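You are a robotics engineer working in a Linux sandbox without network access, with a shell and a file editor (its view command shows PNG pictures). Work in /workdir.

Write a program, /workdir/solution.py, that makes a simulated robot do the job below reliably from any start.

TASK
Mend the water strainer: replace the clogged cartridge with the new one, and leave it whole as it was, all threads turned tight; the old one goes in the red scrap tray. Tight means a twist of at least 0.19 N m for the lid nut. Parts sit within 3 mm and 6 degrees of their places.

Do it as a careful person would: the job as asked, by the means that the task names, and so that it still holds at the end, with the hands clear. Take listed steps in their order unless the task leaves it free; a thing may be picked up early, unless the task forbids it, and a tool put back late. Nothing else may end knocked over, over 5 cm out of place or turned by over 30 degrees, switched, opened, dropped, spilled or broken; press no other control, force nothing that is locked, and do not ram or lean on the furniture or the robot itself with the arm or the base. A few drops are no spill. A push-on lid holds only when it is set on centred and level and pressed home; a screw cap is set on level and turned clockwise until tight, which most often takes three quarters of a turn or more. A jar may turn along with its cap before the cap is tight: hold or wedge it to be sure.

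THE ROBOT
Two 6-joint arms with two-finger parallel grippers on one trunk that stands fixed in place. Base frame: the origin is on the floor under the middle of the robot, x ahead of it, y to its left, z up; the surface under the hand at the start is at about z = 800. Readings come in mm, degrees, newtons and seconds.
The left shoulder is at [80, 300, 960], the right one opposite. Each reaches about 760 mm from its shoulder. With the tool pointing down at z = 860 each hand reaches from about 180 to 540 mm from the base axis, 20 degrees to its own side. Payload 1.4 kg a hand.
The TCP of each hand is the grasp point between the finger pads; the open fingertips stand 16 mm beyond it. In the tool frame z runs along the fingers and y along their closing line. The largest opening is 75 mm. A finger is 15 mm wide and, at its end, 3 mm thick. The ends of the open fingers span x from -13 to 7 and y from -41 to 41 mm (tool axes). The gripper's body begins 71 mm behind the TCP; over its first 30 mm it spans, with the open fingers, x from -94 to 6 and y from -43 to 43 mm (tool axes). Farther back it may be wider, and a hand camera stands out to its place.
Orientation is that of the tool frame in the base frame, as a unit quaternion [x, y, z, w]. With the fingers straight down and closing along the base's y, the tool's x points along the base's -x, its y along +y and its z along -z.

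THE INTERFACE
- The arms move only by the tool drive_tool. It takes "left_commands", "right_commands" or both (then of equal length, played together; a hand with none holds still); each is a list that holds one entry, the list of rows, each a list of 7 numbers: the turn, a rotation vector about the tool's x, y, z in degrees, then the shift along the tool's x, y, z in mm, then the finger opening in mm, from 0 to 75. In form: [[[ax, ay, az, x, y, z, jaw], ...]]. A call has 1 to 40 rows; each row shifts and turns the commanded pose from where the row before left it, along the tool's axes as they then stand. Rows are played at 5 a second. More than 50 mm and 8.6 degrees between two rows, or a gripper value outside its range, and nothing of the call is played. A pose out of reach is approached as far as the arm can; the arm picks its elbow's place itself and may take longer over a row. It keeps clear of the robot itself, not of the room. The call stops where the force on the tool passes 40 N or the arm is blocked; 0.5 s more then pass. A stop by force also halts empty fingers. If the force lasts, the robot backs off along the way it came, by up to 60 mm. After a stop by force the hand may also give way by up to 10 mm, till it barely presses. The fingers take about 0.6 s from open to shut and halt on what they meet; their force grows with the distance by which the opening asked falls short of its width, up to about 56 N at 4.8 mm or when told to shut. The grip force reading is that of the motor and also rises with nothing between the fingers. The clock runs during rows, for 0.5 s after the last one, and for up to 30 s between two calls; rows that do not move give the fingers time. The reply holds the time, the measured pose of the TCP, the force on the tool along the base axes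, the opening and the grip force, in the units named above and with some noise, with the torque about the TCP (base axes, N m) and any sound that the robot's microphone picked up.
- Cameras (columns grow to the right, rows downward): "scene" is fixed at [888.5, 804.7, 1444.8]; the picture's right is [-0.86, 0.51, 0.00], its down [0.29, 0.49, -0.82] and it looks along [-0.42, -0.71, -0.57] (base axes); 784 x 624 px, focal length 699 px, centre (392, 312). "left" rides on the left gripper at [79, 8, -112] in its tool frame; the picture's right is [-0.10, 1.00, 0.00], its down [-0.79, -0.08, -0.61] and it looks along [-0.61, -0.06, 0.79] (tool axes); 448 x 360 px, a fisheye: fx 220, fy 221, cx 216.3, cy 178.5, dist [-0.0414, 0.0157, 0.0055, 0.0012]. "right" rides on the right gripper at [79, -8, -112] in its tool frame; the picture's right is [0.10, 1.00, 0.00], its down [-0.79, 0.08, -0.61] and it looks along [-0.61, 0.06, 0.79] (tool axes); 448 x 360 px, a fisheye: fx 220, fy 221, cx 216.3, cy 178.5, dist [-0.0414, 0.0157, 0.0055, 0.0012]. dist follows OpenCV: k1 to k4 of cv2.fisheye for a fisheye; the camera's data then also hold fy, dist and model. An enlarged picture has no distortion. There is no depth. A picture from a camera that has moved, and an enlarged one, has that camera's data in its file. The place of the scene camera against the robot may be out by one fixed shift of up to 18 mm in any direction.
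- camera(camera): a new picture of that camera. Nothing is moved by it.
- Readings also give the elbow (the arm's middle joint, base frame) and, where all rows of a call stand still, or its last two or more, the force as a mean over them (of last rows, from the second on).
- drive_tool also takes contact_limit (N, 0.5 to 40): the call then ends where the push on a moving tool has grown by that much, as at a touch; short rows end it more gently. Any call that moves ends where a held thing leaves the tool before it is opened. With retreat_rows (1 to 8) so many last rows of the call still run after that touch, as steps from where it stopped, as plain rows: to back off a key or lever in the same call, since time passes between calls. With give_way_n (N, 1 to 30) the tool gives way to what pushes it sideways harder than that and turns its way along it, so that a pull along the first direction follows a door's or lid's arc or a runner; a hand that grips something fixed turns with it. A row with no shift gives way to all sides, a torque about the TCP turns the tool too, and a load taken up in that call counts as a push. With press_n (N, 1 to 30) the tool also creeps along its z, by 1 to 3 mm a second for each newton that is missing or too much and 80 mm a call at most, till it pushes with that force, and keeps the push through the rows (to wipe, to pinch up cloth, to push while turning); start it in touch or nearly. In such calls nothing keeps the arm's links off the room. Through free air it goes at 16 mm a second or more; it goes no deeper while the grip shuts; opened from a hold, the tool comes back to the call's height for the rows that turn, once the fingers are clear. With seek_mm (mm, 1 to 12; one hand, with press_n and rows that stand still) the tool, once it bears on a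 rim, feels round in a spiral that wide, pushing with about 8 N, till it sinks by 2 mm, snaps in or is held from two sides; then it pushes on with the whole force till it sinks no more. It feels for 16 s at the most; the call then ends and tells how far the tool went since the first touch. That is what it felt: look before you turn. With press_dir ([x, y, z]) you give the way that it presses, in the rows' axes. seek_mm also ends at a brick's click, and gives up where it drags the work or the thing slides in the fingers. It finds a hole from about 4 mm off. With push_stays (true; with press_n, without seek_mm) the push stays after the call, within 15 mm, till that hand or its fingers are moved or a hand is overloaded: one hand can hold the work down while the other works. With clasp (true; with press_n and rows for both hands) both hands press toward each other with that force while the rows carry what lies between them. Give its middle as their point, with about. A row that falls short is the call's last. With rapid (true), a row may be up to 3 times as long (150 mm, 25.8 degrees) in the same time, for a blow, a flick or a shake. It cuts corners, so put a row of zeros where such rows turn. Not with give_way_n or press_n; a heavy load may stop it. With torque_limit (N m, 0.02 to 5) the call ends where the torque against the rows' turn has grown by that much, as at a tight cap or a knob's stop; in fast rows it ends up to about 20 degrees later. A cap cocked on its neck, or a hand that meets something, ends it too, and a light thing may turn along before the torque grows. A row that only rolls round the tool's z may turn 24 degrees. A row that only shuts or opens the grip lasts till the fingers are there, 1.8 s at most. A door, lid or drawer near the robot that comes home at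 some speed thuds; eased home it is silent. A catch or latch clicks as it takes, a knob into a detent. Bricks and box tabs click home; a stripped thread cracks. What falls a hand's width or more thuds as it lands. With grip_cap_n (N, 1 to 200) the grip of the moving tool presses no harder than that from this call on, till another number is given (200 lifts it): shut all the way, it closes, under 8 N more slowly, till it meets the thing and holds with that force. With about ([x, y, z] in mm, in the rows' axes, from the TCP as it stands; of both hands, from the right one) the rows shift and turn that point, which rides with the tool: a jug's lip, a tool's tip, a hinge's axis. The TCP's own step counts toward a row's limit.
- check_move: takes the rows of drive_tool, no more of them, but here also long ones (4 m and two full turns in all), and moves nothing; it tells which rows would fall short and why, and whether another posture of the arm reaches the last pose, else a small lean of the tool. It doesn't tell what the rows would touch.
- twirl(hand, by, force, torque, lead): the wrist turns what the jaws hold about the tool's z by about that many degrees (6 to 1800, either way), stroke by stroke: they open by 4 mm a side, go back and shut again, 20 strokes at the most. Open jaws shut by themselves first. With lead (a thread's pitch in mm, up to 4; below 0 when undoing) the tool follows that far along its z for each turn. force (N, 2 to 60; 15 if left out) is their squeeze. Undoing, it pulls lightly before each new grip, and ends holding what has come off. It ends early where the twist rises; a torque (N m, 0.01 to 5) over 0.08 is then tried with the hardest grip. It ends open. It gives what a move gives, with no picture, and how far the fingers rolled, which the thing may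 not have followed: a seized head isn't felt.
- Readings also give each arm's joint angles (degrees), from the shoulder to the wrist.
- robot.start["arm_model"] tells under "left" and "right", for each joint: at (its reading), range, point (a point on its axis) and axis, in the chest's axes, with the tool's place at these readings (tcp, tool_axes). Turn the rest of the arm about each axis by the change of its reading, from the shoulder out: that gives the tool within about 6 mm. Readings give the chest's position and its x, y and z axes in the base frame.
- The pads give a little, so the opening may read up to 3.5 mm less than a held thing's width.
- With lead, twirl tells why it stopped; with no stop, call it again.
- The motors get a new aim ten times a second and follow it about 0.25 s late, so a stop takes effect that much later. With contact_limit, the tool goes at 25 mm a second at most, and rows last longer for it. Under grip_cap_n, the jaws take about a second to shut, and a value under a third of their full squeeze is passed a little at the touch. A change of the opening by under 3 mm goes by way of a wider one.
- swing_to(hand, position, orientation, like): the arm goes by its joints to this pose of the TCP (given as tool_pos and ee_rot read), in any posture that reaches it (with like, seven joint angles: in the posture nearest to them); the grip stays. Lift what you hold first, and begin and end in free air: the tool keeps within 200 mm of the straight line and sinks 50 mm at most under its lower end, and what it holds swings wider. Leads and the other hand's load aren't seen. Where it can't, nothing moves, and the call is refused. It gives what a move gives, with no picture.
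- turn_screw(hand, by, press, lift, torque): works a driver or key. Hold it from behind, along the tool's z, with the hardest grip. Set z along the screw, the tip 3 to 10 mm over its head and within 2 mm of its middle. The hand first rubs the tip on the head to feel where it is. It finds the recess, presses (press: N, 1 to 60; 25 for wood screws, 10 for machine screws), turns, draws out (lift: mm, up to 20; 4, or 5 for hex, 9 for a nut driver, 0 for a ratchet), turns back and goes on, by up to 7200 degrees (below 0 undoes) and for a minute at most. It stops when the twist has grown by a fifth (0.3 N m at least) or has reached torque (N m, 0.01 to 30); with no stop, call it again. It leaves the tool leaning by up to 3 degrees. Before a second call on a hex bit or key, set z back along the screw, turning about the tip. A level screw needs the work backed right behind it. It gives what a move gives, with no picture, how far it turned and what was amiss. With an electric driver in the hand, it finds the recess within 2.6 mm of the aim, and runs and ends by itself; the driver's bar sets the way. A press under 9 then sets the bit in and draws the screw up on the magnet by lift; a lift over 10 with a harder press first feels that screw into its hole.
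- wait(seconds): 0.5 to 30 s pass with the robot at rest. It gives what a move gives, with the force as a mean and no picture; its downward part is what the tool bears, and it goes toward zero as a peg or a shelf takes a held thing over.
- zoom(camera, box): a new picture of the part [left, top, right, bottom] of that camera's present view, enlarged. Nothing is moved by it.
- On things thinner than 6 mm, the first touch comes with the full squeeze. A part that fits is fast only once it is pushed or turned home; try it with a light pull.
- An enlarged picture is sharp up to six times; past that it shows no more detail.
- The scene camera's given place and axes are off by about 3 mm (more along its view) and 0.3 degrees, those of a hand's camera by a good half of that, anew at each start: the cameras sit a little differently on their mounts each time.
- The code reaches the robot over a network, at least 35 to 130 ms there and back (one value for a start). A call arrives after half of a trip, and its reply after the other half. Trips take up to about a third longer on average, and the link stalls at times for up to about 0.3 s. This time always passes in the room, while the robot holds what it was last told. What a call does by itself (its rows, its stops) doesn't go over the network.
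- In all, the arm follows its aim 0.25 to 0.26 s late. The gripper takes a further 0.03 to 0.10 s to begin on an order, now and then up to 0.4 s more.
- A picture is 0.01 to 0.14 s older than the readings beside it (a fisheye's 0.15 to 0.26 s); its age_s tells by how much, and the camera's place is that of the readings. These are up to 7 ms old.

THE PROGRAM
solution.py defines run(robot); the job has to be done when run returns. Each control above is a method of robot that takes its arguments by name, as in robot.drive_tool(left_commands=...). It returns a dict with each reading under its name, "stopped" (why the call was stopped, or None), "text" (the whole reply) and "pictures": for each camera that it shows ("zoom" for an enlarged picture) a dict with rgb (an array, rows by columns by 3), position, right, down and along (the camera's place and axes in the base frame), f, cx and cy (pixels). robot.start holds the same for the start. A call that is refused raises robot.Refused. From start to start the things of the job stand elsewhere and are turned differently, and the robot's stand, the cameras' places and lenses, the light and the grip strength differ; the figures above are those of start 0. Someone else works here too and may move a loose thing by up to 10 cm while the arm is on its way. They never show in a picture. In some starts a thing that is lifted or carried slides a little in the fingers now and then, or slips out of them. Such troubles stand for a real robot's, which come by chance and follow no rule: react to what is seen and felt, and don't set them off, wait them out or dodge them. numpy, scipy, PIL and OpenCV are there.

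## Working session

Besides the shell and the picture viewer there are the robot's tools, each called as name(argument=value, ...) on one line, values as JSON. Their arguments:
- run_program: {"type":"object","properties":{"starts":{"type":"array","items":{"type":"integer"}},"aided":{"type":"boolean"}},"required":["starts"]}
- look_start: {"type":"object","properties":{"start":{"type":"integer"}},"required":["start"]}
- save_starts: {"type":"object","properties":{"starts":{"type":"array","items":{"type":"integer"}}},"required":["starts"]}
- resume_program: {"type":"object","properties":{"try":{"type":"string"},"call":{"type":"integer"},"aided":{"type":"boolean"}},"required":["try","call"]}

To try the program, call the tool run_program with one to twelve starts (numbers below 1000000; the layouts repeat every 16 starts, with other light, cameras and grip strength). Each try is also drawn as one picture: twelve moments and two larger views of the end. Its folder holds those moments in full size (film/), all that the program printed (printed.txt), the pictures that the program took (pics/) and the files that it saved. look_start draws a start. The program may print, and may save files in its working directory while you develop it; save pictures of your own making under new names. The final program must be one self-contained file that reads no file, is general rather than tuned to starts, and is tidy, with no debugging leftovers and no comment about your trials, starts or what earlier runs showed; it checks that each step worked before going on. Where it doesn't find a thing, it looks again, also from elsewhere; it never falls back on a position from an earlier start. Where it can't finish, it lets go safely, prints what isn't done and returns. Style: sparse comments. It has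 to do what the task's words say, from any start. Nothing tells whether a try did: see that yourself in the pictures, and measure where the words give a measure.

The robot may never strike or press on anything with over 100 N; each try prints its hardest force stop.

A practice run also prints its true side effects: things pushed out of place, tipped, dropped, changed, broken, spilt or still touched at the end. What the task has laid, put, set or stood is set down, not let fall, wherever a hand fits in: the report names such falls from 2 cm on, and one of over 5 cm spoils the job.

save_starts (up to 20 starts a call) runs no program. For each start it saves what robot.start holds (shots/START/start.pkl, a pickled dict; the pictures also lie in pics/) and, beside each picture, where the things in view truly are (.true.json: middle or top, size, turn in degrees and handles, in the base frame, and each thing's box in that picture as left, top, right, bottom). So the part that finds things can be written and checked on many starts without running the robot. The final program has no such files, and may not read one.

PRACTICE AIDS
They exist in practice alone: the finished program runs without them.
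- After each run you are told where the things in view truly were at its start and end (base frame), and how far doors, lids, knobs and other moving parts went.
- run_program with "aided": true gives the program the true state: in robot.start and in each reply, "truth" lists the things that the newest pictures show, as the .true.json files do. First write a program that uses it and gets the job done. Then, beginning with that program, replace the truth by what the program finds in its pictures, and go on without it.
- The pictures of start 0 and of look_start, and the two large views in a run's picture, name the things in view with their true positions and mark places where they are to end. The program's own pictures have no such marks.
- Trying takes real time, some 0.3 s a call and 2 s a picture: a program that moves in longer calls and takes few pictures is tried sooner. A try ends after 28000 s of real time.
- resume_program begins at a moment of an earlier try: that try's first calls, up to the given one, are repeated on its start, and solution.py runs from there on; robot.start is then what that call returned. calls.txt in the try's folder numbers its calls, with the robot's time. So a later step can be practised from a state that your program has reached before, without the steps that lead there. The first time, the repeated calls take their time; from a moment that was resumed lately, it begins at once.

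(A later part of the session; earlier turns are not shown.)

run_program(starts=[0,1,3,6,7,8,10,12], aided=true)

```text
start 0: the program crashed; ended at 6 s after 4 calls; force stops 0; side effects: none; picture: runs/013_start0/film.png
truly, at the start (base frame, mm): strainer body middle [378.0, -104.0, 830.0], turned -77.0 degrees; new cartridge middle [478.0, -89.0, 825.0], turned 152.0 degrees; strainer lid middle [378.0, -104.0, 854.0], turned -77.0 degrees; lid nut middle [365.0, -50.0, 858.0], turned -77.0 degrees; lid nut middle [391.0, -159.0, 858.0], turned -77.0 degrees; red scrap tray top [418.0, 113.0, 804.0], turned -89.0 degrees; strainer leaflet middle [383.0, 401.0, 933.0], turned -92.0 degrees; spares board middle [395.0, -372.0, 810.0], turned -101.0 degrees; scrap tray middle [418.0, 113.0, 815.0], turned -89.0 degrees; tool head middle [555.0, -304.0, 825.0], turned 147.0 degrees; green sample pin middle [570.0, 229.0, 831.0], turned -90.0 degrees; yellow sample pin middle [548.0, 157.0, 831.0], turned -90.0 degrees; silver sample puck middle [570.0, 250.0, 812.0], turned -90.0 degrees; white sample pin middle [540.0, 133.0, 831.0], turned -90.0 degrees; yellow sample pin middle [590.0, 243.0, 831.0], turned -90.0 degrees; green sample pin middle [572.0, 157.0, 831.0], turned -90.0 degrees
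truly, at the end (base frame, mm): strainer body middle [378.0, -104.0, 830.0], turned -77.0 degrees; new cartridge middle [478.0, -89.0, 825.0], turned 152.0 degrees; strainer lid middle [378.0, -104.0, 854.0], turned -77.0 degrees; lid nut middle [365.0, -50.0, 858.0], turned -77.0 degrees; lid nut middle [391.0, -159.0, 858.0], turned -77.0 degrees; red scrap tray top [418.0, 113.0, 804.0], turned -89.0 degrees; strainer leaflet middle [383.0, 401.0, 933.0], turned -92.0 degrees; scrap tray middle [418.0, 113.0, 815.0], turned -89.0 degrees; spares board middle [395.0, -372.0, 810.0], turned -101.0 degrees; tool head middle [555.0, -304.0, 825.0], turned 147.0 degrees; green sample pin middle [570.0, 229.0, 831.0], turned -90.0 degrees; yellow sample pin middle [548.0, 157.0, 831.0], turned -90.0 degrees; silver sample puck middle [570.0, 250.0, 812.0], turned -90.0 degrees; white sample pin middle [540.0, 133.0, 831.0], turned -90.0 degrees; table top drawer middle [386.0, 375.0, 646.0], slid to 0.0 (shut 0.0, open 340.0); yellow sample pin middle [590.0, 243.0, 831.0], turned -90.0 degrees
truly, parts that move: table top drawer slides from 0 (shut) to 340 (open) mm: 0 at the start, 0 to 0 on the way, 0 at the end
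Traceback (most recent call last):
  File "solution.py", line 1420, in run
    step()
    ~~~~^^
  File "solution.py", line 1308, in survey
    self.use(self.right)
    ~~~~~~~~^^^^^^^^^^^^
  File "solution.py", line 883, in use
    self.seek_strainer(here=False)
    ~~~~~~~~~~~~~~~~~~^^^^^^^^^^^^
  File "solution.py", line 919, in seek_strainer
    for overview in self.overviews(here):
                    ~~~~~~~~~~~~~~^^^^^^
  File "solution.py", line 907, in overviews
    view = self.look()
  File "solution.py", line 912, in look
    view = self.arm.look(points)
  File "solution.py", line 679, in look
    self.take(self.robot.camera(camera=self.side) if points is None else self.robot.zoom(camera=self.side, box=box))
    ~~~~~~~~~^^^^^^^^^^^^^^^^^^^^^^^^^^^^^^^^^^^^^^^^^^^^^^^^^^^^^^^^^^^^^^^^^^^^^^^^^^^^^^^^^^^^^^^^^^^^^^^^^^^^^^^
  File "solution.py", line 517, in take
    self.read = pose(get('tool_pos'), Rotation.from_quat(get('ee_rot')).as_matrix())
                     ~~~^^^^^^^^^^^^
  File "solution.py", line 515, in get
    return reply[f'{self.side}_{name}']
           ~~~~~^^^^^^^^^^^^^^^^^^^^^^^
KeyError: 'right_tool_pos'

start 1: the program crashed; ended at 6 s after 4 calls; force stops 0; side effects: none; picture: runs/013_start1/film.png
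truly, at the start (base frame, mm): strainer body middle [436.0, -58.0, 830.0], turned -61.0 degrees; new cartridge middle [543.0, -94.0, 825.0], turned 14.0 degrees; strainer lid middle [436.0, -58.0, 854.0], turned -61.0 degrees; lid nut middle [409.0, -9.0, 858.0], turned -61.0 degrees; lid nut middle [463.0, -108.0, 858.0], turned -61.0 degrees; red scrap tray top [511.0, 146.0, 804.0], turned -94.0 degrees; strainer leaflet middle [465.0, 450.0, 933.0], turned -85.0 degrees; spares board middle [463.0, -309.0, 810.0], turned -94.0 degrees; scrap tray middle [511.0, 146.0, 815.0], turned -94.0 degrees; tool head middle [655.0, -254.0, 825.0], turned 147.0 degrees; silver sample puck middle [670.0, 300.0, 812.0], turned -90.0 degrees; red sample puck middle [660.0, 190.0, 812.0], turned -90.0 degrees; table top drawer middle [486.0, 425.0, 646.0], slid to 0.0 (shut 0.0, open 340.0)
truly, at the end (base frame, mm): strainer body middle [436.0, -58.0, 830.0], turned -61.0 degrees; new cartridge middle [543.0, -94.0, 825.0], turned 14.0 degrees; strainer lid middle [436.0, -58.0, 854.0], turned -61.0 degrees; lid nut middle [409.0, -9.0, 858.0], turned -61.0 degrees; lid nut middle [463.0, -108.0, 858.0], turned -61.0 degrees; red scrap tray top [511.0, 146.0, 804.0], turned -94.0 degrees; strainer leaflet middle [465.0, 450.0, 933.0], turned -85.0 degrees; spares board middle [463.0, -309.0, 810.0], turned -94.0 degrees; scrap tray middle [511.0, 146.0, 815.0], turned -94.0 degrees; tool head middle [655.0, -254.0, 825.0], turned 147.0 degrees
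truly, parts that move: table top drawer slides from 0 (shut) to 340 (open) mm: 0 at the start, 0 to 0 on the way, 0 at the end
Traceback (most recent call last):
  File "solution.py", line 1420, in run
    step()
    ~~~~^^
  File "solution.py", line 1308, in survey
    self.use(self.right)
    ~~~~~~~~^^^^^^^^^^^^
  File "solution.py", line 883, in use
    self.seek_strainer(here=False)
    ~~~~~~~~~~~~~~~~~~^^^^^^^^^^^^
  File "solution.py", line 919, in seek_strainer
    for overview in self.overviews(here):
                    ~~~~~~~~~~~~~~^^^^^^
  File "solution.py", line 907, in overviews
    view = self.look()
  File "solution.py", line 912, in look
    view = self.arm.look(points)
  File "solution.py", line 679, in look
    self.take(self.robot.camera(camera=self.side) if points is None else self.robot.zoom(camera=self.side, box=box))
    ~~~~~~~~~^^^^^^^^^^^^^^^^^^^^^^^^^^^^^^^^^^^^^^^^^^^^^^^^^^^^^^^^^^^^^^^^^^^^^^^^^^^^^^^^^^^^^^^^^^^^^^^^^^^^^^^
  File "solution.py", line 517, in take
    self.read = pose(get('tool_pos'), Rotation.from_quat(get('ee_rot')).as_matrix())
                     ~~~^^^^^^^^^^^^
  File "solution.py", line 515, in get
    return reply[f'{self.side}_{name}']
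           ~~~~~^^^^^^^^^^^^^^^^^^^^^^^
KeyError: 'right_tool_pos'

start 3: the program crashed; ended at 6 s after 4 calls; force stops 0; side effects: none; picture: runs/013_start3/film.png
truly, at the start (base frame, mm): strainer body middle [450.0, -50.0, 830.0], turned -91.0 degrees; new cartridge middle [526.0, -233.0, 825.0], turned -114.0 degrees; strainer lid middle [450.0, -50.0, 854.0], turned -91.0 degrees; lid nut middle [451.0, 6.0, 858.0], turned -91.0 degrees; lid nut middle [448.0, -106.0, 858.0], turned -91.0 degrees; red scrap tray top [435.0, 131.0, 804.0], turned -89.0 degrees; strainer leaflet middle [401.0, 443.0, 933.0], turned -89.0 degrees; spares board middle [395.0, -315.0, 810.0], turned -90.0 degrees; scrap tray middle [435.0, 131.0, 815.0], turned -89.0 degrees; yellow sample pin middle [598.0, 207.0, 831.0], turned -90.0 degrees; white sample pin middle [590.0, 183.0, 831.0], turned -90.0 degrees; green sample pin middle [620.0, 279.0, 831.0], turned -90.0 degrees; silver sample puck middle [620.0, 300.0, 812.0], turned -90.0 degrees; green sample pin middle [622.0, 207.0, 831.0], turned -90.0 degrees; red sample pin middle [610.0, 169.0, 831.0], turned -90.0 degrees; red sample puck middle [610.0, 190.0, 812.0], turned -90.0 degrees
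truly, at the end (base frame, mm): strainer body middle [450.0, -50.0, 830.0], turned -91.0 degrees; new cartridge middle [526.0, -233.0, 825.0], turned -114.0 degrees; strainer lid middle [450.0, -50.0, 854.0], turned -91.0 degrees; lid nut middle [451.0, 6.0, 858.0], turned -91.0 degrees; lid nut middle [448.0, -106.0, 858.0], turned -91.0 degrees; red scrap tray top [435.0, 131.0, 804.0], turned -89.0 degrees; strainer leaflet middle [401.0, 443.0, 933.0], turned -89.0 degrees; spares board middle [395.0, -315.0, 810.0], turned -90.0 degrees; scrap tray middle [435.0, 131.0, 815.0], turned -89.0 degrees; tool head middle [605.0, -254.0, 825.0], turned 147.0 degrees; white sample pin middle [590.0, 183.0, 831.0], turned -90.0 degrees; yellow sample pin middle [598.0, 207.0, 831.0], turned -90.0 degrees; green sample pin middle [620.0, 279.0, 831.0], turned -90.0 degrees; table top drawer middle [436.0, 425.0, 646.0], slid to 0.0 (shut 0.0, open 340.0); silver sample puck middle [620.0, 300.0, 812.0], turned -90.0 degrees; red sample pin middle [610.0, 169.0, 831.0], turned -90.0 degrees
truly, parts that move: table top drawer slides from 0 (shut) to 340 (open) mm: 0 at the start, 0 to 0 on the way, 0 at the end
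Traceback (most recent call last):
  File "solution.py", line 1420, in run
    step()
    ~~~~^^
  File "solution.py", line 1308, in survey
    self.use(self.right)
    ~~~~~~~~^^^^^^^^^^^^
  File "solution.py", line 883, in use
    self.seek_strainer(here=False)
    ~~~~~~~~~~~~~~~~~~^^^^^^^^^^^^
  File "solution.py", line 919, in seek_strainer
    for overview in self.overviews(here):
                    ~~~~~~~~~~~~~~^^^^^^
  File "solution.py", line 907, in overviews
    view = self.look()
  File "solution.py", line 912, in look
    view = self.arm.look(points)
  File "solution.py", line 679, in look
    self.take(self.robot.camera(camera=self.side) if points is None else self.robot.zoom(camera=self.side, box=box))
    ~~~~~~~~~^^^^^^^^^^^^^^^^^^^^^^^^^^^^^^^^^^^^^^^^^^^^^^^^^^^^^^^^^^^^^^^^^^^^^^^^^^^^^^^^^^^^^^^^^^^^^^^^^^^^^^^
  File "solution.py", line 517, in take
    self.read = pose(get('tool_pos'), Rotation.from_quat(get('ee_rot')).as_matrix())
                     ~~~^^^^^^^^^^^^
  File "solution.py", line 515, in get
    return reply[f'{self.side}_{name}']
           ~~~~~^^^^^^^^^^^^^^^^^^^^^^^
KeyError: 'right_tool_pos'

start 6: the program crashed; ended at 8 s after 4 calls; force stops 0; side effects: none; picture: runs/013_start6/film.png
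truly, at the start (base frame, mm): strainer body middle [430.0, 13.0, 830.0], turned -109.0 degrees; new cartridge middle [527.0, -182.0, 825.0], turned 171.0 degrees; strainer lid middle [430.0, 13.0, 854.0], turned -109.0 degrees; lid nut middle [448.0, 65.0, 858.0], turned -109.0 degrees; lid nut middle [411.0, -40.0, 858.0], turned -109.0 degrees; red scrap tray top [415.0, 208.0, 804.0], turned -88.0 degrees; scrap tray middle [415.0, 208.0, 815.0], turned -88.0 degrees; spares board middle [403.0, -239.0, 810.0], turned -82.0 degrees; tool head middle [605.0, -204.0, 825.0], turned 147.0 degrees; red sample puck middle [610.0, 240.0, 812.0], turned -90.0 degrees
truly, at the end (base frame, mm): strainer body middle [430.0, 13.0, 830.0], turned -109.0 degrees; new cartridge middle [527.0, -182.0, 825.0], turned 171.0 degrees; strainer lid middle [430.0, 13.0, 854.0], turned -109.0 degrees; lid nut middle [448.0, 65.0, 858.0], turned -109.0 degrees; lid nut middle [411.0, -40.0, 858.0], turned -109.0 degrees; red scrap tray top [415.0, 208.0, 804.0], turned -88.0 degrees; spares board middle [403.0, -239.0, 810.0], turned -82.0 degrees; scrap tray middle [415.0, 208.0, 815.0], turned -88.0 degrees; strainer leaflet middle [409.0, 513.0, 933.0], turned -92.0 degrees; tool head middle [605.0, -204.0, 825.0], turned 147.0 degrees; red sample puck middle [610.0, 240.0, 812.0], turned -90.0 degrees; silver sample puck middle [620.0, 350.0, 812.0], turned -90.0 degrees
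Traceback (most recent call last):
  File "solution.py", line 1420, in run
    step()
    ~~~~^^
  File "solution.py", line 1308, in survey
    self.use(self.right)
    ~~~~~~~~^^^^^^^^^^^^
  File "solution.py", line 883, in use
    self.seek_strainer(here=False)
    ~~~~~~~~~~~~~~~~~~^^^^^^^^^^^^
  File "solution.py", line 919, in seek_strainer
    for overview in self.overviews(here):
                    ~~~~~~~~~~~~~~^^^^^^
  File "solution.py", line 907, in overviews
    view = self.look()
  File "solution.py", line 912, in look
    view = self.arm.look(points)
  File "solution.py", line 679, in look
    self.take(self.robot.camera(camera=self.side) if points is None else self.robot.zoom(camera=self.side, box=box))
    ~~~~~~~~~^^^^^^^^^^^^^^^^^^^^^^^^^^^^^^^^^^^^^^^^^^^^^^^^^^^^^^^^^^^^^^^^^^^^^^^^^^^^^^^^^^^^^^^^^^^^^^^^^^^^^^^
  File "solution.py", line 517, in take
    self.read = pose(get('tool_pos'), Rotation.from_quat(get('ee_rot')).as_matrix())
                     ~~~^^^^^^^^^^^^
  File "solution.py", line 515, in get
    return reply[f'{self.side}_{name}']
           ~~~~~^^^^^^^^^^^^^^^^^^^^^^^
KeyError: 'right_tool_pos'

start 7: the program crashed; ended at 12 s after 6 calls; force stops 0; side effects: none; picture: runs/013_start7/film.png
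truly, at the start (base frame, mm): strainer body middle [432.0, 11.0, 830.0], turned -70.0 degrees; new cartridge middle [456.0, -204.0, 831.0], turned -73.0 degrees; strainer lid middle [432.0, 11.0, 854.0], turned -70.0 degrees; lid nut middle [413.0, 64.0, 858.0], turned -70.0 degrees; lid nut middle [451.0, -41.0, 858.0], turned -70.0 degrees; red scrap tray top [409.0, 205.0, 804.0], turned -92.0 degrees; scrap tray middle [409.0, 205.0, 815.0], turned -92.0 degrees; spares board middle [430.0, -274.0, 810.0], turned -73.0 degrees; white sample pin middle [590.0, 234.0, 831.0], turned -90.0 degrees; yellow sample pin middle [598.0, 257.0, 831.0], turned -90.0 degrees; red sample pin middle [610.0, 219.0, 831.0], turned -90.0 degrees; left shutter lamp middle [602.0, -423.0, 885.0], turned -90.0 degrees; red sample puck middle [610.0, 240.0, 812.0], turned -90.0 degrees; green sample pin middle [622.0, 257.0, 831.0], turned -90.0 degrees; blue sample pin middle [630.0, 234.0, 831.0], turned -90.0 degrees; tool head middle [605.0, -204.0, 825.0], turned 147.0 degrees
truly, at the end (base frame, mm): strainer body middle [432.0, 11.0, 830.0], turned -70.0 degrees; new cartridge middle [456.0, -204.0, 831.0], turned -73.0 degrees; strainer lid middle [432.0, 11.0, 854.0], turned -70.0 degrees; lid nut middle [413.0, 64.0, 858.0], turned -70.0 degrees; lid nut middle [451.0, -41.0, 858.0], turned -70.0 degrees; red scrap tray top [409.0, 205.0, 804.0], turned -92.0 degrees; scrap tray middle [409.0, 205.0, 815.0], turned -92.0 degrees; spares board middle [430.0, -274.0, 810.0], turned -73.0 degrees; strainer leaflet middle [418.0, 500.0, 933.0], turned -91.0 degrees; tool head middle [605.0, -204.0, 825.0], turned 147.0 degrees; white sample pin middle [590.0, 234.0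, 831.0], turned -90.0 degrees; yellow sample pin middle [598.0, 257.0, 831.0], turned -90.0 degrees; red sample pin middle [610.0, 219.0, 831.0], turned -90.0 degrees; green sample pin middle [620.0, 329.0, 831.0], turned -90.0 degrees; red sample puck middle [610.0, 240.0, 812.0], turned -90.0 degrees; green sample pin middle [622.0, 257.0, 831.0], turned -90.0 degrees
Traceback (most recent call last):
  File "solution.py", line 1420, in run
    step()
    ~~~~^^
  File "solution.py", line 1308, in survey
    self.use(self.right)
    ~~~~~~~~^^^^^^^^^^^^
  File "solution.py", line 883, in use
    self.seek_strainer(here=False)
    ~~~~~~~~~~~~~~~~~~^^^^^^^^^^^^
  File "solution.py", line 919, in seek_strainer
    for overview in self.overviews(here):
                    ~~~~~~~~~~~~~~^^^^^^
  File "solution.py", line 907, in overviews
    view = self.look()
  File "solution.py", line 912, in look
    view = self.arm.look(points)
  File "solution.py", line 679, in look
    self.take(self.robot.camera(camera=self.side) if points is None else self.robot.zoom(camera=self.side, box=box))
    ~~~~~~~~~^^^^^^^^^^^^^^^^^^^^^^^^^^^^^^^^^^^^^^^^^^^^^^^^^^^^^^^^^^^^^^^^^^^^^^^^^^^^^^^^^^^^^^^^^^^^^^^^^^^^^^^
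  File "solution.py", line 517, in take
    self.read = pose(get('tool_pos'), Rotation.from_quat(get('ee_rot')).as_matrix())
                     ~~~^^^^^^^^^^^^
  File "solution.py", line 515, in get
    return reply[f'{self.side}_{name}']
           ~~~~~^^^^^^^^^^^^^^^^^^^^^^^
KeyError: 'right_tool_pos'

start 8: the program crashed; ended at 7 s after 4 calls; force stops 0; side effects: none; picture: runs/013_start8/film.png
truly, at the start (base frame, mm): strainer body middle [435.0, 1.0, 830.0], turned -74.0 degrees; new cartridge middle [296.0, 61.0, 825.0], turned 32.0 degrees; strainer lid middle [435.0, 1.0, 854.0], turned -74.0 degrees; lid nut middle [419.0, 54.0, 858.0], turned -74.0 degrees; lid nut middle [450.0, -53.0, 858.0], turned -74.0 degrees; red scrap tray top [344.0, 181.0, 804.0], turned -89.0 degrees; spares board middle [355.0, -254.0, 810.0], turned -81.0 degrees; left shutter lamp middle [552.0, -423.0, 885.0], turned -90.0 degrees; tool head middle [555.0, -204.0, 825.0], turned 147.0 degrees; scrap tray middle [344.0, 181.0, 815.0], turned -89.0 degrees; x-ray lamp middle [514.0, -500.0, 885.0], turned -90.0 degrees; right shutter lamp middle [499.0, -576.0, 885.0], turned -90.0 degrees; left mirror knob middle [640.0, -437.0, 1039.0], turned to 0.0 degrees (shut -150.0, open 150.0); white sample pin middle [540.0, 234.0, 831.0], turned -90.0 degrees; yellow sample pin middle [548.0, 257.0, 831.0], turned -90.0 degrees; red sample pin middle [560.0, 219.0, 831.0], turned -90.0 degrees
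truly, at the end (base frame, mm): strainer body middle [435.0, 1.0, 830.0], turned -74.0 degrees; new cartridge middle [296.0, 61.0, 825.0], turned 32.0 degrees; strainer lid middle [435.0, 1.0, 854.0], turned -74.0 degrees; lid nut middle [419.0, 54.0, 858.0], turned -74.0 degrees; lid nut middle [450.0, -53.0, 858.0], turned -74.0 degrees; red scrap tray top [344.0, 181.0, 804.0], turned -89.0 degrees; spares board middle [355.0, -254.0, 810.0], turned -81.0 degrees; scrap tray middle [344.0, 181.0, 815.0], turned -89.0 degrees; strainer leaflet middle [376.0, 496.0, 933.0], turned -88.0 degrees; tool head middle [555.0, -204.0, 825.0], turned 147.0 degrees; white sample pin middle [540.0, 234.0, 831.0], turned -90.0 degrees; yellow sample pin middle [548.0, 257.0, 831.0], turned -90.0 degrees; red sample pin middle [560.0, 219.0, 831.0], turned -90.0 degrees; green sample pin middle [570.0, 329.0, 831.0], turned -90.0 degrees; red sample puck middle [560.0, 240.0, 812.0], turned -90.0 degrees; green sample pin middle [572.0, 257.0, 831.0], turned -90.0 degrees
truly, parts that move: left mirror knob turns from -150 (shut) to 150 (open) degrees: 0 at the start, 0 to 0 on the way, 0 at the end
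Traceback (most recent call last):
  File "solution.py", line 1420, in run
    step()
    ~~~~^^
  File "solution.py", line 1308, in survey
    self.use(self.right)
    ~~~~~~~~^^^^^^^^^^^^
  File "solution.py", line 883, in use
    self.seek_strainer(here=False)
    ~~~~~~~~~~~~~~~~~~^^^^^^^^^^^^
  File "solution.py", line 919, in seek_strainer
    for overview in self.overviews(here):
                    ~~~~~~~~~~~~~~^^^^^^
  File "solution.py", line 907, in overviews
    view = self.look()
  File "solution.py", line 912, in look
    view = self.arm.look(points)
  File "solution.py", line 679, in look
    self.take(self.robot.camera(camera=self.side) if points is None else self.robot.zoom(camera=self.side, box=box))
    ~~~~~~~~~^^^^^^^^^^^^^^^^^^^^^^^^^^^^^^^^^^^^^^^^^^^^^^^^^^^^^^^^^^^^^^^^^^^^^^^^^^^^^^^^^^^^^^^^^^^^^^^^^^^^^^^
  File "solution.py", line 517, in take
    self.read = pose(get('tool_pos'), Rotation.from_quat(get('ee_rot')).as_matrix())
                     ~~~^^^^^^^^^^^^
  File "solution.py", line 515, in get
    return reply[f'{self.side}_{name}']
           ~~~~~^^^^^^^^^^^^^^^^^^^^^^^
KeyError: 'right_tool_pos'

start 10: the program crashed; ended at 6 s after 4 calls; force stops 0; side effects: none; picture: runs/013_start10/film.png
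truly, at the start (base frame, mm): strainer body middle [460.0, 116.0, 830.0], turned -103.0 degrees; new cartridge middle [478.0, -31.0, 825.0], turned -51.0 degrees; strainer lid middle [460.0, 116.0, 854.0], turned -103.0 degrees; lid nut middle [472.0, 171.0, 858.0], turned -103.0 degrees; lid nut middle [447.0, 62.0, 858.0], turned -103.0 degrees; red scrap tray top [389.0, 300.0, 804.0], turned -93.0 degrees; x-ray lamp middle [514.0, -400.0, 885.0], turned -90.0 degrees; left shutter lamp middle [552.0, -323.0, 885.0], turned -90.0 degrees; spares board middle [409.0, -156.0, 810.0], turned -89.0 degrees; right shutter lamp middle [499.0, -476.0, 885.0], turned -90.0 degrees; scrap tray middle [389.0, 300.0, 815.0], turned -93.0 degrees; left mirror knob middle [640.0, -337.0, 1039.0], turned to 0.0 degrees (shut -150.0, open 150.0); tool head middle [555.0, -104.0, 825.0], turned 147.0 degrees; white sample pin middle [540.0, 334.0, 831.0], turned -90.0 degrees; yellow sample pin middle [548.0, 357.0, 831.0], turned -90.0 degrees; red sample pin middle [560.0, 319.0, 831.0], turned -90.0 degrees
truly, at the end (base frame, mm): strainer body middle [460.0, 116.0, 830.0], turned -103.0 degrees; new cartridge middle [478.0, -31.0, 825.0], turned -51.0 degrees; strainer lid middle [460.0, 116.0, 854.0], turned -103.0 degrees; lid nut middle [472.0, 171.0, 858.0], turned -103.0 degrees; lid nut middle [447.0, 62.0, 858.0], turned -103.0 degrees; red scrap tray top [389.0, 300.0, 804.0], turned -93.0 degrees; spares board middle [409.0, -156.0, 810.0], turned -89.0 degrees; scrap tray middle [389.0, 300.0, 815.0], turned -93.0 degrees; tool head middle [555.0, -104.0, 825.0], turned 147.0 degrees; white sample pin middle [540.0, 334.0, 831.0], turned -90.0 degrees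; strainer leaflet middle [363.0, 619.0, 933.0], turned -87.0 degrees; left shutter lamp middle [552.0, -323.0, 885.0], turned -90.0 degrees; yellow sample pin middle [548.0, 357.0, 831.0], turned -90.0 degrees; red sample pin middle [560.0, 319.0, 831.0], turned -90.0 degrees; red sample puck middle [560.0, 340.0, 812.0], turned -90.0 degrees; x-ray lamp middle [514.0, -400.0, 885.0], turned -90.0 degrees
truly, parts that move: left mirror knob turns from -150 (shut) to 150 (open) degrees: 0 at the start, 0 to 0 on the way, 0 at the end
Traceback (most recent call last):
  File "solution.py", line 1420, in run
    step()
    ~~~~^^
  File "solution.py", line 1308, in survey
    self.use(self.right)
    ~~~~~~~~^^^^^^^^^^^^
  File "solution.py", line 883, in use
    self.seek_strainer(here=False)
    ~~~~~~~~~~~~~~~~~~^^^^^^^^^^^^
  File "solution.py", line 919, in seek_strainer
    for overview in self.overviews(here):
                    ~~~~~~~~~~~~~~^^^^^^
  File "solution.py", line 907, in overviews
    view = self.look()
  File "solution.py", line 912, in look
    view = self.arm.look(points)
  File "solution.py", line 679, in look
    self.take(self.robot.camera(camera=self.side) if points is None else self.robot.zoom(camera=self.side, box=box))
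    ~~~~~~~~~^^^^^^^^^^^^^^^^^^^^^^^^^^^^^^^^^^^^^^^^^^^^^^^^^^^^^^^^^^^^^^^^^^^^^^^^^^^^^^^^^^^^^^^^^^^^^^^^^^^^^^^
  File "solution.py", line 517, in take
    self.read = pose(get('tool_pos'), Rotation.from_quat(get('ee_rot')).as_matrix())
                     ~~~^^^^^^^^^^^^
  File "solution.py", line 515, in get
    return reply[f'{self.side}_{name}']
           ~~~~~^^^^^^^^^^^^^^^^^^^^^^^
KeyError: 'right_tool_pos'

start 12: the program crashed; ended at 7 s after 4 calls; force stops 0; side effects: none; picture: runs/013_start12/film.png
truly, at the start (base frame, mm): strainer body middle [470.0, 17.0, 830.0], turned -124.0 degrees; new cartridge middle [477.0, -264.0, 825.0], turned -174.0 degrees; strainer lid middle [470.0, 17.0, 854.0], turned -124.0 degrees; lid nut middle [501.0, 63.0, 858.0], turned -124.0 degrees; lid nut middle [438.0, -29.0, 858.0], turned -124.0 degrees; red scrap tray top [399.0, 200.0, 804.0], turned -95.0 degrees; spares board middle [334.0, -199.0, 810.0], turned -92.0 degrees; scrap tray middle [399.0, 200.0, 815.0], turned -95.0 degrees; left shutter lamp middle [552.0, -423.0, 885.0], turned -90.0 degrees; x-ray lamp middle [514.0, -500.0, 885.0], turned -90.0 degrees; tool head middle [555.0, -204.0, 825.0], turned 147.0 degrees; right shutter lamp middle [499.0, -576.0, 885.0], turned -90.0 degrees; left mirror knob middle [640.0, -437.0, 1039.0], turned to 0.0 degrees (shut -150.0, open 150.0); white sample pin middle [540.0, 234.0, 831.0], turned -90.0 degrees; red sample pin middle [560.0, 219.0, 831.0], turned -90.0 degrees; yellow sample pin middle [548.0, 257.0, 831.0], turned -90.0 degrees
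truly, at the end (base frame, mm): strainer body middle [470.0, 17.0, 830.0], turned -124.0 degrees; new cartridge middle [477.0, -264.0, 825.0], turned -174.0 degrees; strainer lid middle [470.0, 17.0, 854.0], turned -124.0 degrees; lid nut middle [501.0, 63.0, 858.0], turned -124.0 degrees; lid nut middle [438.0, -29.0, 858.0], turned -124.0 degrees; red scrap tray top [399.0, 200.0, 804.0], turned -95.0 degrees; spares board middle [334.0, -199.0, 810.0], turned -92.0 degrees; strainer leaflet middle [351.0, 498.0, 933.0], turned -94.0 degrees; scrap tray middle [399.0, 200.0, 815.0], turned -95.0 degrees; tool head middle [555.0, -204.0, 825.0], turned 147.0 degrees; white sample pin middle [540.0, 234.0, 831.0], turned -90.0 degrees; yellow sample pin middle [548.0, 257.0, 831.0], turned -90.0 degrees; red sample pin middle [560.0, 219.0, 831.0], turned -90.0 degrees; green sample pin middle [570.0, 329.0, 831.0], turned -90.0 degrees; red sample puck middle [560.0, 240.0, 812.0], turned -90.0 degrees; green sample pin middle [572.0, 257.0, 831.0], turned -90.0 degrees
truly, parts that move: left mirror knob turns from -150 (shut) to 150 (open) degrees: 0 at the start, 0 to 0 on the way, 0 at the end
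Traceback (most recent call last):
  File "solution.py", line 1420, in run
    step()
    ~~~~^^
  File "solution.py", line 1308, in survey
    self.use(self.right)
    ~~~~~~~~^^^^^^^^^^^^
  File "solution.py", line 883, in use
    self.seek_strainer(here=False)
    ~~~~~~~~~~~~~~~~~~^^^^^^^^^^^^
  File "solution.py", line 919, in seek_strainer
    for overview in self.overviews(here):
                    ~~~~~~~~~~~~~~^^^^^^
  File "solution.py", line 907, in overviews
    view = self.look()
  File "solution.py", line 912, in look
    view = self.arm.look(points)
  File "solution.py", line 679, in look
    self.take(self.robot.camera(camera=self.side) if points is None else self.robot.zoom(camera=self.side, box=box))
    ~~~~~~~~~^^^^^^^^^^^^^^^^^^^^^^^^^^^^^^^^^^^^^^^^^^^^^^^^^^^^^^^^^^^^^^^^^^^^^^^^^^^^^^^^^^^^^^^^^^^^^^^^^^^^^^^
  File "solution.py", line 517, in take
    self.read = pose(get('tool_pos'), Rotation.from_quat(get('ee_rot')).as_matrix())
                     ~~~^^^^^^^^^^^^
  File "solution.py", line 515, in get
    return reply[f'{self.side}_{name}']
           ~~~~~^^^^^^^^^^^^^^^^^^^^^^^
KeyError: 'right_tool_pos'
```

```bash
cd /workdir && ls && wc -l src/*.py && cat mk.sh && cat src/c_arm.py
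```

```text
__pycache__
cal.pkl
calib.py
ed.py
ex2.py
ex3.py
ex4.py
exlib.py
hy.pkl
kin.py
lib.py
mk.sh
mock.py
pics
runs
sheet.py
shots
solution.py
src
src_x3
start0
t1.py
t10.py
t11.py
t12.py
t13.py
t14.py
t15.py
t2.py
t3.py
t4.py
t5.py
t6.py
t7.py
t8.py
t9.py
tools.py
v
vis.py
  117 src/a_geom.py
  371 src/b_vision.py
  243 src/c_arm.py
  651 src/d_job.py
   47 src/dev.py
    1 src/e_all.py
   14 src/e_survey.py
   37 src/x1.py
   48 src/x2.py
   81 src/x3.py
 1610 total
#!/bin/bash
cd /workdir/src; cat a_geom.py b_vision.py c_arm.py dev.py "$@" > ../solution.py; python3 -m py_compile ../solution.py


# ---------------------------------------------------------------- one arm

FRICTION = np.array([.3, 1.1, 1.05, .85, .55, .65])
PLAY = np.array([.16, .05, .05, .09, .14, .07])
ELBOW_UP = np.array([0, 35, 70, 65, 90, 0.0])


class Arm:
    """Moves a hand to true poses, allowing for the joints' friction, play and offsets."""

    def __init__(self, robot, side):
        self.robot, self.side = robot, side
        self.chain = Chain(robot.start, side)
        self.shoulder = self.chain.points[0]
        self.bias, self.slack, self.mount = np.zeros(6), np.zeros(6), np.zeros(3)
        self.lag = {1: FRICTION.copy(), -1: -FRICTION}
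        self.q = self.chain.q0.copy()
        self.take(robot.start)
        self.aim, self.in_step = self.q.copy(), True
        self.jaw = min(self.width, 75.0)
        self.lens = View(robot.start['pictures'][side], inv(self.read))

    def take(self, reply):
        def get(name):
            return reply[f'{self.side}_{name}']
        self.reply = reply
        self.read = pose(get('tool_pos'), Rotation.from_quat(get('ee_rot')).as_matrix())
        joints = np.array(get('joint angles'))[Chain.MOVING]
        q = self.chain.inverse(self.read, joints)
        q = joints if q is None else q
        self.slack = np.clip(self.slack + q - self.q, -PLAY, PLAY)
        self.q, self.width = q, get('grip_width')
        self.force = np.array(reply.get(f'{self.side}_mean force', get('ft_force')))
        self.torque = np.array(get('ft_torque'))

    @property
    def T(self):
        return self.chain.forward(self.q + self.bias - self.slack)

    @property
    def pinch(self):
        return carry(self.T, PINCH)

    @property
    def frame(self):
        """The hand's pose as its camera has it."""
        return self.T @ pose(self.mount)

    def levers(self, point, q=None):
        """How a point riding on the hand shifts and turns for a degree of each joint."""
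        T, J = self.chain.forward((self.q if q is None else q) + self.bias, True)
        return np.vstack([J[:3] + np.radians(np.cross(J[3:].T, point - T[:3, 3])).T, J[3:]])

    def heading(self, point):
        return np.degrees(np.arctan2(point[1] - self.shoulder[1], point[0] - self.shoulder[0]))

    def joints_for(self, T, seed=None):
        """The readings at which the hand truly has this pose, or None."""
        if seed is None:
            heading, seed = self.heading(T[:3, 3]), ELBOW_UP.copy()
            seed[[0, 5]] = np.array([heading, wrap(heading + 180 - yaw_of(T))]) * np.sign(self.chain.axes[0][2])
        q = self.chain.inverse(T, seed + self.bias)
        return None if q is None else q - self.bias

    def room(self, q):
        """Degrees left to the nearest limit."""
        if q is None:
            return -99.0
        return min((q - self.chain.low).min(), (self.chain.high - q).min(), (q[2] - 20) / 2)

    def within_reach(self, T, room=6):
        """The pose, drawn toward the shoulder as far as is needed to keep the elbow bent."""
        inward = -2 * yawed(self.heading(T[:3, 3]))[:, 0]
        for k in range(80):
            if self.room(self.joints_for(shifted(T, k * inward))) > room:
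                return shifted(T, k * inward)
        raise Trouble('a pose is out of reach')

    def route(self, path):
        qs = [self.q]
        for T in path:
            qs.append(self.joints_for(T, qs[-1]))
            if self.room(qs[-1]) < -2:
                raise Trouble('a pose is out of reach')
        return qs[1:]

    def lead(self, q, way=0):
        """The aim that brings the joints to q when they move this way."""
        lag = np.select([way > 0, way < 0], [self.lag[1], self.lag[-1]], (self.lag[1] + self.lag[-1]) / 2)
        return np.clip(q + lag, self.chain.low + .3, self.chain.high - .3)

    def play(self, aims, jaw=None, **options):
        self.jaw = self.jaw if jaw is None else jaw
        rows, before = [], self.chain.forward(self.aim)
        for aim in aims:
            for T in line(before, self.chain.forward(aim), 45, 25 if options.get('rapid') else 8.4):
                step = inv(before) @ T
                rows.append([float(v) for v in (*rotvec(step[:3, :3]), *step[:3, 3], self.jaw)])
                before = T
        self.aim = aims[-1]
        t0 = NOW[0]  # DEV
        for k in range(0, len(rows), 40):
            self.take(self.robot.drive_tool(**{f'{self.side}_commands': [rows[k:k + 40]]}, **options))
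            if self.reply['stopped'] or 'out of reach' in self.reply['text']:
                log('STOP', self.reply['stopped'], self.reply['text'][:300], self.reply['text'][-300:])  # DEV
                self.aim, self.in_step = self.q.copy(), False
                raise Trouble('a move was stopped')
        if NOW[0] - t0 > len(rows) * .2 + 2.2: log('   SLOW', len(rows), '%.1f' % (NOW[0] - t0), self.q)  # DEV

    def drive(self, qs, still=3, learn=True, **options):
        """Runs through these joint readings, each aim leading by the friction of its joint."""
        way, run, last, aims = np.zeros(6), np.zeros(6), self.q.copy(), []
        for q in qs:
            moved = np.abs(q - last) > .2
            new = np.where(moved, np.sign(q - last), way)
            run = np.where(new == way, run, 0) + np.abs(q - last) * moved
            way, last = new, np.where(moved, q, last)
            aims.append(self.lead(q + way * PLAY, way))
        self.play(aims + aims[-1:] * still, **options)
        self.slack = np.where(run > 1.2, way * PLAY, self.slack)
        if learn and still > 1:
            for s in (1, -1):
                k = (way == s) & (run > 1.2)
                self.lag[s][k] += .4 * np.clip(self.aim - self.q - self.lag[s], -1, 1)[k]

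    def move(self, *poses, step=20.0, **options):
        path = [self.T]
        for T in poses:
            path += line(path[-1], T, step)
        self.drive(self.route(path[1:]), **options)

    def swivel(self, path, press=0, **options):
        """Follows poses that share one pinch point, with the shoulder and elbow left where they are."""
        q, qs, free = self.q.copy(), [], [0, 3, 4, 5]
        kept = np.eye(6)[[0, 1, 3, 5]]
        kept[2, 3:] = yawed(self.heading(self.pinch))[:, 0]
        down = press / self.levers(self.pinch)[2, 1] * np.eye(6)[1]
        for T in path:
            for _ in range(3):
                now = self.chain.forward(q + self.bias)
                point = carry(now, PINCH)
                error = np.r_[carry(T, PINCH) - point, gap(now, T)[3:]]
                q[free] += np.linalg.solve(kept @ self.levers(point, q)[:, free], kept @ error)
            qs.append(q - down)
        self.drive(qs, **options)

    def dip(self, depth):
        """Lowers the hand by the shoulder alone, which keeps it on a known arc."""
        d = -depth / self.levers(self.pinch)[2, 1] * np.eye(6)[1]
        self.drive([self.q + d * k for k in np.linspace(0, 1, int(abs(depth) / 3) + 2)[1:]], learn=False)

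    def nudge(self, point, error):
        """Shifts a point on the hand by a small (x, y) or (x, y, turn) with the wrist alone."""
        n, before = len(error), self.q
        d = np.zeros(6)
        d[3:3 + n] = np.linalg.solve(self.levers(point)[[0, 1, 5][:n], 3:3 + n], error)
        way = np.sign(d) * (np.abs(d) > [9, 9, 9, .05, .05, .2])
        d = np.where(way == 0, 0, d + way * PLAY - self.slack)
        push = self.lead(before + d, way)
        self.play([push] * 4 + [self.lead(before + d)])
        for s in (1, -1):
            stuck = s * (self.q - before) < .03
            lag = np.where(stuck, push - before + s * .05, push - self.q)
            self.lag[s] = np.where(way == s, np.clip(lag, s * FRICTION - .8, s * FRICTION + .8), self.lag[s])
        log('   nudge', d[3:] * 10, (self.q - before) * 10, self.lag[1][3:] * 10, self.lag[-1][3:] * 10)  # DEV

    def rest(self, jaw=None, rows=1, **options):
        """Stops pushing: the aim goes to where the arm is."""
        self.play([self.lead(self.q)] * rows, jaw, **options)

    def resync(self):
        """After a stop the commanded pose is unknown; a swing to the present pose sets it anew."""
        q, read = self.q, self.read
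        self.take(self.robot.swing_to(hand=self.side, position=read[:3, 3].tolist(),
                                      orientation=Rotation.from_matrix(read[:3, :3]).as_quat().tolist(),
                                      like=self.reply[f'{self.side}_joint angles']))
        self.aim, self.in_step = q, True

    def look(self, points=None):
        """A picture from the hand, enlarged on the points if any are given."""
        if points is not None:
            u = self.lens.project(carry(inv(self.T), points))
            h, w = self.lens.mask.shape
            half = np.clip(np.ptp(u, axis=0).max() / 2 + 4, 32, 115)
            x, y = np.clip((u.min(0) + u.max(0)) / 2, [half + 40, half], [w - 40 - half, h - half])
            box = [int(v) for v in (x - half, y - half, x + half, y + half)]
        for _ in range(4):
            before = self.read
            self.take(self.robot.camera(camera=self.side) if points is None else self.robot.zoom(camera=self.side, box=box))
            data = self.reply['pictures'][self.side if points is None else 'zoom']
            if np.abs(gap(before, self.read)).max() < .3:
                break
            log('   MOVING', gap(before, self.read), self.q)  # DEV
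            self.play([self.aim] * 2)
        view = View(data, self.frame @ inv(self.read))
        view.cover_fingers(self.T, self.width)
        return view


class Whereabouts:
    """Kalman filter for each arm's joint offsets and camera mount, and the strainer's x, y and heading."""

    def __init__(self, arms):
        self.arms, self.x = arms, np.array([420, 0, -90.0])
        self.P = np.diag([0] * 6 + [1.2] * 3 + [0] * 6 + [1.2] * 3 + [200, 200, 90.0]) ** 2
        for k, arm in enumerate(arms):
            spread = inv(arm.chain.forward(ELBOW_UP, True)[1]) @ np.diag([6, 6, 4, 3, 3, 3.0])
            self.P[9 * k:9 * k + 6, 9 * k:9 * k + 6] = spread @ spread.T

    @property
    def T(self):
        return pose([*self.x[:2], TABLE], yawed(self.x[2]))

    def loosen(self, mm):
        self.P[18:, 18:] += np.diag([mm, mm, .7 * mm]) ** 2

    def update(self, arm, fit):
        """Takes in the strainer's pose as a picture from this arm gave it."""
        k = 9 * self.arms.index(arm)
        in_hand = inv(arm.frame) @ fit.T
        self.P[k:k + 6, k:k + 6] += np.diag([.1, .07, .07, .1, .1, .1]) ** 2
        prior, shift = np.r_[np.concatenate([np.r_[a.bias, a.mount] for a in self.arms]), self.x], np.zeros(21)
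        for step in range(5):
            seen = arm.frame @ in_hand
            H = np.zeros((6, 21))
            H[:, k:k + 6] = -arm.levers(seen[:3, 3])
            H[:3, k + 6:k + 9] = -arm.T[:3, :3]
            H[[0, 1, 5], [18, 19, 20]] = 1
            weight = inv(H @ self.P @ H.T + fit.spread + .01 * np.eye(6))
            off = np.r_[seen[:3, 3] - self.T[:3, 3], rotvec(seen[:3, :3] @ yawed(-yaw_of(seen)))[:2],
                        wrap(yaw_of(seen) - self.x[2])] + H @ shift
            if step == 0 and off @ weight @ off > 30:
                log('   gate', off, off @ weight @ off)  # DEV
                self.loosen(np.abs(off[[0, 1, 5]]).max() * 2)
                self.P[k:k + 6, k:k + 6] += np.eye(6) * (np.abs(off[2:5]).max() / 5) ** 2
                continue
            gain = self.P @ H.T @ weight
            shift = gain @ off
            first, second = self.arms
            first.bias, first.mount, second.bias, second.mount, self.x = np.split(prior + shift, [6, 9, 15, 18])
        self.P -= gain @ H @ self.P
```

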